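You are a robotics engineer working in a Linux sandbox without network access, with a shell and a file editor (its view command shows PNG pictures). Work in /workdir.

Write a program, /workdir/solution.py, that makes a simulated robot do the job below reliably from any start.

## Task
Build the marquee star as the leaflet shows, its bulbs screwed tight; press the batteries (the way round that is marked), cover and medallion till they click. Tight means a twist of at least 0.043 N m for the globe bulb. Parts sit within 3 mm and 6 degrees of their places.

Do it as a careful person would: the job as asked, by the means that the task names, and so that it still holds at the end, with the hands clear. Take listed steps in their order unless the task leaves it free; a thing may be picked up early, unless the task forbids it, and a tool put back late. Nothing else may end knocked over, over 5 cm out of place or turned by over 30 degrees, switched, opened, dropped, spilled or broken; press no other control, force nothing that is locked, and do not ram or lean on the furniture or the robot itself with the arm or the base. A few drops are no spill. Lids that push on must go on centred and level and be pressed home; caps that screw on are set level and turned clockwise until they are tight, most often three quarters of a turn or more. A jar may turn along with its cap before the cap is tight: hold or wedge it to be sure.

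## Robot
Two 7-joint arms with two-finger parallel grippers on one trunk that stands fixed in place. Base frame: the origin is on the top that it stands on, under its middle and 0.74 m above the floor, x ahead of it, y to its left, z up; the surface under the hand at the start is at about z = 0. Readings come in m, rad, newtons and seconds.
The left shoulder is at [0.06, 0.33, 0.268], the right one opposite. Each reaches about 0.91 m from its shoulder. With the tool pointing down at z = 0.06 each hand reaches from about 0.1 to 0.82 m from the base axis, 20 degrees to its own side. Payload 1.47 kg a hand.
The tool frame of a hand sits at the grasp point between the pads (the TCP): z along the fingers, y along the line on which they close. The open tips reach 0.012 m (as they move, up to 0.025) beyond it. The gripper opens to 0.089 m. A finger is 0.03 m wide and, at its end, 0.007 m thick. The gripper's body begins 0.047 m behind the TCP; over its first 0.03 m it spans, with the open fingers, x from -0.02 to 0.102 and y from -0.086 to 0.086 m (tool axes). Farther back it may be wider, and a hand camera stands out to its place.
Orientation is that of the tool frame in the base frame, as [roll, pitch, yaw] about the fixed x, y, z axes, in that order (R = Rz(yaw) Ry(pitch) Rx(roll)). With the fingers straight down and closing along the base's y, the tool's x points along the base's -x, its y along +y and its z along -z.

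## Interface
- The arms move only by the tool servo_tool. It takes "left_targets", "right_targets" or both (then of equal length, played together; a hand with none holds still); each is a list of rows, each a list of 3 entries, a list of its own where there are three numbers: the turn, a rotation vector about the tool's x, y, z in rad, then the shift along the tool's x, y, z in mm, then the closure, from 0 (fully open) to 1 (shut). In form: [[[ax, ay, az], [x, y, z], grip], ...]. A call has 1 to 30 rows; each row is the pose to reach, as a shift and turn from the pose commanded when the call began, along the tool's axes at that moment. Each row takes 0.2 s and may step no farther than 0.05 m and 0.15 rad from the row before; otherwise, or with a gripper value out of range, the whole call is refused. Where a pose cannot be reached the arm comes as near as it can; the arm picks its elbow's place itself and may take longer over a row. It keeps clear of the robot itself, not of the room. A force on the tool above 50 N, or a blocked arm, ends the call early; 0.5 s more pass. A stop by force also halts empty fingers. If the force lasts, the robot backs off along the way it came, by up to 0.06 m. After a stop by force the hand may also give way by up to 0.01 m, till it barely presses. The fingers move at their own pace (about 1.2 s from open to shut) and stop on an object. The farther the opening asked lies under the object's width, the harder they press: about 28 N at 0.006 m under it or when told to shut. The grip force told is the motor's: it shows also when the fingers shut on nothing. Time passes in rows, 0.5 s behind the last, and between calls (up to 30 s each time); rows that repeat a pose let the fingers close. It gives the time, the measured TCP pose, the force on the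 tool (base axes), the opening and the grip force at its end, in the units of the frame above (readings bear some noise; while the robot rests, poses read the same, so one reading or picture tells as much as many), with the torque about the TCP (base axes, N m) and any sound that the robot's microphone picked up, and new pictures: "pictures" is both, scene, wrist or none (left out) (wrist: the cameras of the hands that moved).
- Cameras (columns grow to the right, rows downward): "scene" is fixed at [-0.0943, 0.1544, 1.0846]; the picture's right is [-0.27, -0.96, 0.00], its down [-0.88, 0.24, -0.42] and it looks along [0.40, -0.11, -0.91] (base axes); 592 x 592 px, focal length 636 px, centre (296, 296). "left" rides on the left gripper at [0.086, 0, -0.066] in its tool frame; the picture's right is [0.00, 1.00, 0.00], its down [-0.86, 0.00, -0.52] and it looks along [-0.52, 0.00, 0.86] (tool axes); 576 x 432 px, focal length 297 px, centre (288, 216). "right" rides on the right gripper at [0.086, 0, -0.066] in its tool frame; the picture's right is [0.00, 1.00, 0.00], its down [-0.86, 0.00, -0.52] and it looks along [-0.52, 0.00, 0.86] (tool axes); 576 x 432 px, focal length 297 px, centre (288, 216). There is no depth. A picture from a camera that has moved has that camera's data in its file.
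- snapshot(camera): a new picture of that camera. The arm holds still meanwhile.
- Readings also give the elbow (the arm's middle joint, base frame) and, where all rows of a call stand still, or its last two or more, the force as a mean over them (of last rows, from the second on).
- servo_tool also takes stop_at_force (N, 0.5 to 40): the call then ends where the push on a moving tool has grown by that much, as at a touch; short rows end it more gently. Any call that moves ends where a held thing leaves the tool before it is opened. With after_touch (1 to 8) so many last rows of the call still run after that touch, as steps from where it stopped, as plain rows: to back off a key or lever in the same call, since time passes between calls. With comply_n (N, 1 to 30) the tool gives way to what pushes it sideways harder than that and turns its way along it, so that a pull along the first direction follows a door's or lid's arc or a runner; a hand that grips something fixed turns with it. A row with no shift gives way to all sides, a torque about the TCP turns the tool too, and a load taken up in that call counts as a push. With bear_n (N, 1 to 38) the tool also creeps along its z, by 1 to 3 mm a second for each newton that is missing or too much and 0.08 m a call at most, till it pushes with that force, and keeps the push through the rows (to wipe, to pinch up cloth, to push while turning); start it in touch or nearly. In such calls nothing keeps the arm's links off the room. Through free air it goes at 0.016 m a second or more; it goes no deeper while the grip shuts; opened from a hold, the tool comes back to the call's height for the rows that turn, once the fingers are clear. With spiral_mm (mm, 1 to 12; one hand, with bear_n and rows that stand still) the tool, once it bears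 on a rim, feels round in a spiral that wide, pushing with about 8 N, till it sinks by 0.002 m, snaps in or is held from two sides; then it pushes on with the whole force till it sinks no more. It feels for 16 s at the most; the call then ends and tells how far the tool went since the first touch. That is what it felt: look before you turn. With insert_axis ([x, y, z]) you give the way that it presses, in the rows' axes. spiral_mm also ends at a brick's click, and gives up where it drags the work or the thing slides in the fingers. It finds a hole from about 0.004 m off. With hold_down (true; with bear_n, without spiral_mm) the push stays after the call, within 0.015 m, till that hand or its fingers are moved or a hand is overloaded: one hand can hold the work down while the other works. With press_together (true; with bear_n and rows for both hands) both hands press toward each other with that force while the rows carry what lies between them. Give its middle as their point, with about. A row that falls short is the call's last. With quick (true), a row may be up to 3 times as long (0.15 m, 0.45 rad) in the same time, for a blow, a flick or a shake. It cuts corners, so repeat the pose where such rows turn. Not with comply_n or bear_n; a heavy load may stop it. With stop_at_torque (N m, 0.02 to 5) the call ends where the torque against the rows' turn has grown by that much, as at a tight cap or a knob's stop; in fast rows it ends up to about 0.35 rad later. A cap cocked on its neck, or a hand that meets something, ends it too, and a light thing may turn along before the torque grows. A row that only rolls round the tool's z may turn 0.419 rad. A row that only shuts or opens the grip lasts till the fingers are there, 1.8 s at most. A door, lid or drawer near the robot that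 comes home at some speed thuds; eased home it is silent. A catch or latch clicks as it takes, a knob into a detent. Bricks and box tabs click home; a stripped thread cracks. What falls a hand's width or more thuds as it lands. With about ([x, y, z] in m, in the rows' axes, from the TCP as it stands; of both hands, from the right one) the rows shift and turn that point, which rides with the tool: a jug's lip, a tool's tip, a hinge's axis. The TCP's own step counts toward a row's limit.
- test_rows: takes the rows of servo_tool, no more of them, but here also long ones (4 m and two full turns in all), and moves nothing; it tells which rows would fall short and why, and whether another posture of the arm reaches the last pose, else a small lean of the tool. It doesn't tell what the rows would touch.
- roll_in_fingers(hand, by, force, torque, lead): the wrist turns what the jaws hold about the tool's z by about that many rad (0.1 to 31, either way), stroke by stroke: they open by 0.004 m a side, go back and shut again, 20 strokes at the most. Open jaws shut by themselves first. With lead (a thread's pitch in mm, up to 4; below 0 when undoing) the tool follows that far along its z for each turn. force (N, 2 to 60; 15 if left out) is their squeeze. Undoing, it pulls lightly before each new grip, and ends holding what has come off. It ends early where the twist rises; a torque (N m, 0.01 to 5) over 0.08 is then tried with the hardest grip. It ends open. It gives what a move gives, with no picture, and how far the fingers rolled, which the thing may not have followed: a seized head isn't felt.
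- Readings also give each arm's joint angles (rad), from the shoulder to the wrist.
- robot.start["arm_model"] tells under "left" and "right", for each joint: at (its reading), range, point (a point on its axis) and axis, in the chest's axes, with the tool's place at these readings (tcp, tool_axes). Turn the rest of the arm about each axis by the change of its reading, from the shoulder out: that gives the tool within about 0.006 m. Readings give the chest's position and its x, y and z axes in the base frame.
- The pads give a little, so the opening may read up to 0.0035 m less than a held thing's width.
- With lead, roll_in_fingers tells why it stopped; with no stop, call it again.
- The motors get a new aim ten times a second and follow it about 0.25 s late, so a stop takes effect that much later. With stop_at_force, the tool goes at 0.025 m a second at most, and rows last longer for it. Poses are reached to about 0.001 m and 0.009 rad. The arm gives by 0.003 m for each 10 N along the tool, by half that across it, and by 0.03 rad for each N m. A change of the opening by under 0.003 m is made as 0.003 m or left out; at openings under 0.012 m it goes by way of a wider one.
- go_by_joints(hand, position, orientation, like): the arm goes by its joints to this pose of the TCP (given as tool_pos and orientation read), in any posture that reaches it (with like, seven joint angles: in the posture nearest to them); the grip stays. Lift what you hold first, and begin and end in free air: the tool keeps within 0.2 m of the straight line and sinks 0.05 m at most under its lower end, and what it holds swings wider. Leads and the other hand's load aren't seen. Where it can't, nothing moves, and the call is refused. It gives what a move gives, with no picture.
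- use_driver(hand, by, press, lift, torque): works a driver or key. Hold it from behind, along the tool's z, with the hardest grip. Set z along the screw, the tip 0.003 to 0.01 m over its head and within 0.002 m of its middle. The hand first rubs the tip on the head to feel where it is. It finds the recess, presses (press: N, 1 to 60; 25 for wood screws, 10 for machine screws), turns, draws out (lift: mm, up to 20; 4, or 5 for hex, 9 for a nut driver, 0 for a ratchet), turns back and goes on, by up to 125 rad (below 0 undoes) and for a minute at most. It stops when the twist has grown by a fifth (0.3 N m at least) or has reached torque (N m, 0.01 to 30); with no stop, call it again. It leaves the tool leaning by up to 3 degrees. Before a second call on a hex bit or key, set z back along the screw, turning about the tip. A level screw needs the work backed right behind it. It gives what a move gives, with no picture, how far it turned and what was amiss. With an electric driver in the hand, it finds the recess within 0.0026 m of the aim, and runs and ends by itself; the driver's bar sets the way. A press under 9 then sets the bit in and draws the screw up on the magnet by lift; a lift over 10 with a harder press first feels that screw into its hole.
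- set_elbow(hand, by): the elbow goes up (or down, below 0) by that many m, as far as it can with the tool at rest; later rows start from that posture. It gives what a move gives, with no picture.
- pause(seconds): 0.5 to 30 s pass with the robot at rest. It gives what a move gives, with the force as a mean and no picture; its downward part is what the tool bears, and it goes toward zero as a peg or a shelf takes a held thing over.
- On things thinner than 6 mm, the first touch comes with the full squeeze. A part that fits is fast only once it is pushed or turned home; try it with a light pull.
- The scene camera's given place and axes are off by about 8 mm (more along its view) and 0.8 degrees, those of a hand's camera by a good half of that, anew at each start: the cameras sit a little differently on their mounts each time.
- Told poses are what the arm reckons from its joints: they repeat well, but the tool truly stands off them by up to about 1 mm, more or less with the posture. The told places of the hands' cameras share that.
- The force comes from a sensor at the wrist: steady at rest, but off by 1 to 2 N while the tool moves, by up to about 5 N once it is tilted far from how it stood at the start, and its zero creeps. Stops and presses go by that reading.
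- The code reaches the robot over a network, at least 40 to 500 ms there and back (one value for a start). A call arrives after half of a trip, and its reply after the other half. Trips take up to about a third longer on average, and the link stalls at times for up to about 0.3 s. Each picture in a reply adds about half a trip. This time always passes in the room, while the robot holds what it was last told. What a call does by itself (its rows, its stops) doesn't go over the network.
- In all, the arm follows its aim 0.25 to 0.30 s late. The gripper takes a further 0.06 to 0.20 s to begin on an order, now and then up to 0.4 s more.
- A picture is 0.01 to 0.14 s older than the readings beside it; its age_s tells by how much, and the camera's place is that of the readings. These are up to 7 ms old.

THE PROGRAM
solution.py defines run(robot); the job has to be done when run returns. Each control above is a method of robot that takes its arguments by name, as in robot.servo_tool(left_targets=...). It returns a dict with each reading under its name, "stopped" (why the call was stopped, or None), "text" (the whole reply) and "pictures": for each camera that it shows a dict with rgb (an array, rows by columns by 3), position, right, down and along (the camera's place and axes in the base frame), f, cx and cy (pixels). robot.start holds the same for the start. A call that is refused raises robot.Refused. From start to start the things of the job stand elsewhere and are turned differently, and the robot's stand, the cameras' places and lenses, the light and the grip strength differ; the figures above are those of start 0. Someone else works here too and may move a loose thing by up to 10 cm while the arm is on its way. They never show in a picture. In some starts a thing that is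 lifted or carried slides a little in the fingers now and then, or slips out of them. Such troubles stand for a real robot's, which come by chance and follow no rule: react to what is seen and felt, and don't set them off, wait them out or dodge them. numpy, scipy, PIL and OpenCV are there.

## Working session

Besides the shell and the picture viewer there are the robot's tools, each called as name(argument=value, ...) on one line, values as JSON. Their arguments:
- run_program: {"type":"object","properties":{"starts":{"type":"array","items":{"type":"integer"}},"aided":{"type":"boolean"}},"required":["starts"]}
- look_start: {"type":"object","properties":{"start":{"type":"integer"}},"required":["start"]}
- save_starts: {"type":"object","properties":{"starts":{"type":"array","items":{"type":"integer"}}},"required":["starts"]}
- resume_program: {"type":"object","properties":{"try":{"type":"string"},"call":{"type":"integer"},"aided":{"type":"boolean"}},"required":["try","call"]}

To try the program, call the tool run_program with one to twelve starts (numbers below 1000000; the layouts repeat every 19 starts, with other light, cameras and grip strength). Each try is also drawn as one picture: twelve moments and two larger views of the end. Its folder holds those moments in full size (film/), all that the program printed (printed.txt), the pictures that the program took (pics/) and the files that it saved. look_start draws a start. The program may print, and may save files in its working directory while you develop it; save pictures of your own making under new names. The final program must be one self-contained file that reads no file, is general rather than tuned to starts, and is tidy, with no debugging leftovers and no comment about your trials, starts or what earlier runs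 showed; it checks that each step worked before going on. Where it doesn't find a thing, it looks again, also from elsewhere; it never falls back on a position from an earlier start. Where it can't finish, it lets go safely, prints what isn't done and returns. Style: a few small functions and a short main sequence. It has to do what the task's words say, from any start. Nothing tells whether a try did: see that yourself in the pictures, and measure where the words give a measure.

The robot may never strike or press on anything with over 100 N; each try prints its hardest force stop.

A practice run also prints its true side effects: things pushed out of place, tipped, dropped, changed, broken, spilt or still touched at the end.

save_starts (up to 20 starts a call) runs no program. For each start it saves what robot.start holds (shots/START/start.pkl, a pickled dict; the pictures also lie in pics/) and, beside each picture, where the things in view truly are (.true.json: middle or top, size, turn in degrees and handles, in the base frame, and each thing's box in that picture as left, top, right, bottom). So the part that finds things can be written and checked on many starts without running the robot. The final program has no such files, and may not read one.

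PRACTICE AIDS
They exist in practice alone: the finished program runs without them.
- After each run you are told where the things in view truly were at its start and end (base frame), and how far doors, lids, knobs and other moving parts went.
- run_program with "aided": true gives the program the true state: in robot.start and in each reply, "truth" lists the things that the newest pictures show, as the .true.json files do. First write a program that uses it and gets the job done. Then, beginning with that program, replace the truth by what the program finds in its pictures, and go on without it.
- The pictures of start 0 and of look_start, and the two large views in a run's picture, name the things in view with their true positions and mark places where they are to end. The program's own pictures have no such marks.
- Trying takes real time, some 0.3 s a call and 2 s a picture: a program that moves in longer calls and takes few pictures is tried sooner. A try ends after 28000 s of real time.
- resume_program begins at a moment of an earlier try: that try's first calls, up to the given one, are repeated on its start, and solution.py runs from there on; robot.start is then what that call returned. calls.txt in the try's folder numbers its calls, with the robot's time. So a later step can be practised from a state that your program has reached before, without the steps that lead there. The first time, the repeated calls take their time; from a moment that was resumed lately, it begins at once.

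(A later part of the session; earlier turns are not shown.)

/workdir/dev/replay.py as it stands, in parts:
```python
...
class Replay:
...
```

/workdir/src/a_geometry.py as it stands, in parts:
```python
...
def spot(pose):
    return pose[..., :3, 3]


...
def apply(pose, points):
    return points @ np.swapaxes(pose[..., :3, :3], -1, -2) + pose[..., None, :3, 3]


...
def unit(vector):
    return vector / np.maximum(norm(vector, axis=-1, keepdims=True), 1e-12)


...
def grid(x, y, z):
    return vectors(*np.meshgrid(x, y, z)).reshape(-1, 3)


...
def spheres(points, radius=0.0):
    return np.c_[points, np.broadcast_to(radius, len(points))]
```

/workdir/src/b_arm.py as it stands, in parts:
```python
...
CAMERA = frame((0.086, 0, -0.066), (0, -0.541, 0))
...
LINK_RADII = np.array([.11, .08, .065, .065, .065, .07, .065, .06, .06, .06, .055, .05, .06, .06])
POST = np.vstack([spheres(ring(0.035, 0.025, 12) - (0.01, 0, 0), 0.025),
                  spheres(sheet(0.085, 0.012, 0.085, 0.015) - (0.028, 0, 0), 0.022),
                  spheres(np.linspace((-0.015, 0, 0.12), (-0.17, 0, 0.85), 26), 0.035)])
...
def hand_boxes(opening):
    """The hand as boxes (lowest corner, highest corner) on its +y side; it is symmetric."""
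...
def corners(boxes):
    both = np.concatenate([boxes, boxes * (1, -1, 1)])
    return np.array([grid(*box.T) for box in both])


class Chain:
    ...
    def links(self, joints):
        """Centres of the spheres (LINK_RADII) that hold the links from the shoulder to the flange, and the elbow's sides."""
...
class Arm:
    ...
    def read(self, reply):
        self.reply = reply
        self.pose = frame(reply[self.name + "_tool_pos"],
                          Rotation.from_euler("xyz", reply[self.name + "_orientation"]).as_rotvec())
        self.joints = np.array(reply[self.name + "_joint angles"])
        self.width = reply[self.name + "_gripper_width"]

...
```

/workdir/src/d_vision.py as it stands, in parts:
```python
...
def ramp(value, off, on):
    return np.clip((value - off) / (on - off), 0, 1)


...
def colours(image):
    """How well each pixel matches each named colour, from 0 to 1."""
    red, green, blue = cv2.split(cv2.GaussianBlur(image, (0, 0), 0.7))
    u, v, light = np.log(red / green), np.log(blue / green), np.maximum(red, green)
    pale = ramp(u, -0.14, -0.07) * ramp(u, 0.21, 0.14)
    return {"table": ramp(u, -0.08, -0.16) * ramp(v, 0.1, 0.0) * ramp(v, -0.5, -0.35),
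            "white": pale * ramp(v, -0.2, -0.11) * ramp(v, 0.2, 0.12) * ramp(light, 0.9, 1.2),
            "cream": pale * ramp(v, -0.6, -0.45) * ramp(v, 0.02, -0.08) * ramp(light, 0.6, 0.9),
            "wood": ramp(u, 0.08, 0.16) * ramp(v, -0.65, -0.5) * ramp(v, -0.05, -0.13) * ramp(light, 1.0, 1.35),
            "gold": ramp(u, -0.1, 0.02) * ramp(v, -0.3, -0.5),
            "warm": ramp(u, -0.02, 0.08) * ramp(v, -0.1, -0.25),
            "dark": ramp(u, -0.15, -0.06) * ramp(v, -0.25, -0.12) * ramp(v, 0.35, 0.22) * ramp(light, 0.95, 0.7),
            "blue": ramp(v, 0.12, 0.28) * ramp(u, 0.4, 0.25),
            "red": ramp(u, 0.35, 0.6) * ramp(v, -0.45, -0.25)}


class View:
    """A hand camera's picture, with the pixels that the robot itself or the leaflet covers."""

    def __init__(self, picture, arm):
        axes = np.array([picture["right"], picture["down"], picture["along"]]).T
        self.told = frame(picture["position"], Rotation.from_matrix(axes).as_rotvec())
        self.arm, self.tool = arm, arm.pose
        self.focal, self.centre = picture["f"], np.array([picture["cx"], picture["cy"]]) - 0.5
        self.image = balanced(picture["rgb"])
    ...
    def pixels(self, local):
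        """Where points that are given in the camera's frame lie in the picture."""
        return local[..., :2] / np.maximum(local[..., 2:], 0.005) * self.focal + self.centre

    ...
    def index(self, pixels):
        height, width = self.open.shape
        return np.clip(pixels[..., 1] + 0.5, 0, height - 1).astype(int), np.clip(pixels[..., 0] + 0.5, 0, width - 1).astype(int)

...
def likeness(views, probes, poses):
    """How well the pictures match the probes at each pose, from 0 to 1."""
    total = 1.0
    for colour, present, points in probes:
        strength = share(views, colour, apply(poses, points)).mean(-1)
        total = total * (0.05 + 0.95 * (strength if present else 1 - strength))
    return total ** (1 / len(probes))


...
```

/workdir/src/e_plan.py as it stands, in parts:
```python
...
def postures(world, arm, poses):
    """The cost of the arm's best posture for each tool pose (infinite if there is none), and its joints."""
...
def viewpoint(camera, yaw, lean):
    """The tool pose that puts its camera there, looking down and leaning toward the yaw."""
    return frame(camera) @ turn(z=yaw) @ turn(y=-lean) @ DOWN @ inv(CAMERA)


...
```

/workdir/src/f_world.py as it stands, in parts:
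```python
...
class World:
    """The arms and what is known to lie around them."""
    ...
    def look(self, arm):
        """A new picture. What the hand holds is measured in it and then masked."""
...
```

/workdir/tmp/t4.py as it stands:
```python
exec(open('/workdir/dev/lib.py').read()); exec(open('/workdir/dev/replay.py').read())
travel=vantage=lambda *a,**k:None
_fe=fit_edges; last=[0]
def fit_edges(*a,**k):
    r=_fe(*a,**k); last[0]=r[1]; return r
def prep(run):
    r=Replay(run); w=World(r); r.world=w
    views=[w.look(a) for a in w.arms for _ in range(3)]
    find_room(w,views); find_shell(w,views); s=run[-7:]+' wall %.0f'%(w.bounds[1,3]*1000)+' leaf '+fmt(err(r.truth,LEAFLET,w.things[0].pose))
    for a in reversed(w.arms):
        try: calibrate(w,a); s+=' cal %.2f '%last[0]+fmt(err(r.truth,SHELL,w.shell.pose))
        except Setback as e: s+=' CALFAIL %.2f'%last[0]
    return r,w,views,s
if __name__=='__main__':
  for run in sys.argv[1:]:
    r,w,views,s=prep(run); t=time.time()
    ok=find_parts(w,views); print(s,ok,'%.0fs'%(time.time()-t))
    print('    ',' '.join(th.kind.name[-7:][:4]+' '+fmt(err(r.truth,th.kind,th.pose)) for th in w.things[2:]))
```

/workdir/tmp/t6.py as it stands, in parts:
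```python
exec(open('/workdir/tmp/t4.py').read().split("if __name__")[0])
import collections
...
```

```bash
cd /workdir && python - <<'E'
p='src/d_vision.py'; s=open(p).read()
a=s.index("    pale = ramp"); b=s.index("class View")
s=s[:a]+'''    pale = ramp(u, -0.13, -0.06) * ramp(u, 0.17, 0.12)
    return {"table": ramp(u, -0.1, -0.17) * ramp(v, 0.05, -0.03) * ramp(v, -0.5, -0.35),
            "white": pale * ramp(v, -0.18, -0.11) * ramp(v, 0.15, 0.08) * ramp(light, 1.0, 1.4),
            "cream": pale * ramp(v, -0.5, -0.38) * ramp(v, -0.07, -0.14) * ramp(light, 0.7, 1.0),
            "wood": ramp(u, 0.1, 0.16) * ramp(v, -0.62, -0.5) * ramp(v, -0.1, -0.18) * ramp(light, 0.95, 1.25),
            "gold": ramp(u, -0.1, 0.02) * ramp(v, -0.33, -0.5),
            "warm": ramp(u, -0.02, 0.06) * ramp(v, -0.1, -0.25),
            "dark": ramp(u, -0.15, -0.07) * ramp(v, -0.25, -0.12) * ramp(v, 0.2, 0.1) * ramp(light, 1.2, 0.95),
            "blue": ramp(v, 0.04, 0.13) * ramp(u, 0.4, 0.25) * ramp(light, 1.6, 1.25),
            "red": ramp(u, 0.35, 0.6) * ramp(v, -0.45, -0.25)}


'''+s[b:]
open(p,'w').write(s)
E
cat > tmp/t7.py <<'E'
exec(open('/workdir/tmp/t4.py').read().split("if __name__")[0])
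r=Replay('runs/009_start0'); w=World(r); r.world=w; arm=w.arms[0]
v=w.look(arm); v=View(r.shots[0][2]['pictures']['left'],arm); opn=ndimage.binary_erosion(v.open,iterations=14)
cells=grid(np.arange(-0.08,0.9,0.02),np.arange(-0.7,0.71,0.02),0)
d=np.minimum(norm(cells[:,:2]-(0.06,0.33),axis=1),norm(cells[:,:2]-(0.06,-0.33),axis=1)); cells=cells[(d>0.1)&(d<0.84)&(norm(cells[:,:2],axis=1)>0.08)]
wt=np.where((cells[:,0]>0.68)|((cells[:,0]<0.05)&(abs(cells[:,1])>0.3)),0.3,1)
rng=np.random.default_rng(0); N=5000
C=np.c_[rng.uniform(0.15,0.55,N),rng.uniform(0,0.36,N),rng.uniform(-2.6,2.6,N),rng.uniform(0,0.6,N)].round(2); C[:,2]=C[:,2].round(1)
H=0.5
P=np.array([viewpoint((x,y,H),a,l) for x,y,a,l in C]); cost,q=postures(w,arm,P)
L=arm.chain.links(q); hand=apply(P,corners(hand_boxes(.0887)).reshape(-1,3))
ok=(cost<0.6)&((L[...,1]+LINK_RADII).max(1)<0.468)&(hand[...,1].max(1)<0.44)&(abs(q[:,6])<2.7)&(hand[...,0].max(1)<0.66)
C,P,q,L=C[ok],P[ok],q[ok],L[ok]; print(len(C))
def cov(cam,pts,balls):
    loc=apply(inv(cam),pts); ix=v.index(v.pixels(loc)); s=opn[ix]*(loc[:,2]>0.1)*np.clip((0.75/norm(loc,axis=1))**3,0,1)
    ray=unit(pts-spot(cam)); b=balls[:,:3]-spot(cam); al=ray@b.T
    return s*~(((b**2).sum(1)-al**2<balls[:,3]**2)&(al>0)&(al<norm(pts-spot(cam),axis=1)[:,None])).any(1)
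cams=P@CAMERA; fix=np.vstack([POST[::3],*(a.pedestal[:9] for a in w.arms)])
A=np.array([[cov(c,cells*(1,m,1),np.vstack([fix,spheres(l[:9],LINK_RADII[:9])])) for m in(1,-1)] for c,l in zip(cams,L)]).sum(1)
def score(tot): return ((np.minimum(tot,0.9)+0.25*np.minimum(tot,1.8))*wt).sum(-1)/wt.sum()/1.35
for n in (3,4):
    best=None
    for t in range(25):
        idx=list(rng.integers(len(C),size=n))
        for it in range(3*n):
            rest=A[idx].sum(0)-A[idx[it%n]]; idx[it%n]=score(rest+A).argmax()
        sc=score(A[idx].sum(0))
        if best is None or sc>best[0]: best=(sc,list(idx))
    np.set_printoptions(precision=2); idx=sorted(best[1],key=lambda i:q[i,6]); print(n,best[0]); print(np.c_[C[idx],q[idx]])
    tot=A[idx].sum(0); print('unseen',(tot<0.4).mean())
    M=np.full((71,49),' ')
    for c,t in zip(cells,tot): M[round((c[1]+.7)/.02),round((c[0]+.08)/.02)]='#' if t<0.4 else '.' if t<1.3 else '_'
    print('\n'.join(''.join(l) for l in M[35::2]))
E
python tmp/t7.py
```

```text
1535
3 0.962487483725782
[[ 0.34  0.26  1.6   0.53 -0.06 -0.59 -0.    1.98  0.01  1.76 -1.6 ]
 [ 0.54  0.1   1.6   0.28  0.26  0.07 -0.05  1.47  0.26  1.55 -1.33]
 [ 0.18  0.15 -1.3   0.4   0.42 -0.53  0.44  1.88  0.15  1.86  2.67]]
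unseen 0.012449424214130096
        ______________________________________   
.       _______________________________________  
..____________________________________________.# 
______________________._______________________.. 
______________.___________________..............#
___________________________________.............#
_____     __________________________.............
...         ________________________.............
...         _________________________............
...         _________________________............
...#       .__________..._____________...........
...##....______________......._________..........
..##....._______________......_________..........
.##......_________________....__________........ 
#........____________________.___________....... 
........_________________________________......  
........__________________________________.....  
........__________________________________....   
4 0.9892740381847519
[[ 0.55  0.15  1.6   0.13  0.14  0.05 -0.08  1.54  0.41  1.52 -1.5 ]
 [ 0.47  0.16  1.7   0.6   0.22 -0.16  0.01  1.6  -0.05  1.72 -1.22]
 [ 0.42  0.29  2.3   0.6  -0.07 -0.48  0.01  1.88 -0.04  1.78 -0.91]
 [ 0.18  0.15 -1.3   0.4   0.42 -0.53  0.44  1.88  0.15  1.86  2.67]]
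unseen 0.0006224712107065049
        ______________________________________   
.       _______________________________________  
..______________________________________________ 
________________________________________________ 
______________._________________________________.
______________.___________________________.......
_____     ____.______..___________________.......
...         _________..____________________......
...         _________..____________________......
...         ________________________________.....
...#       _________________________________.....
.__..._______________________________________....
__...________________________________________....
_...__________________________________________.. 
...___________________________________________.. 
.______________________________________________  
.______________________________________________  
..____________________________________________   
```

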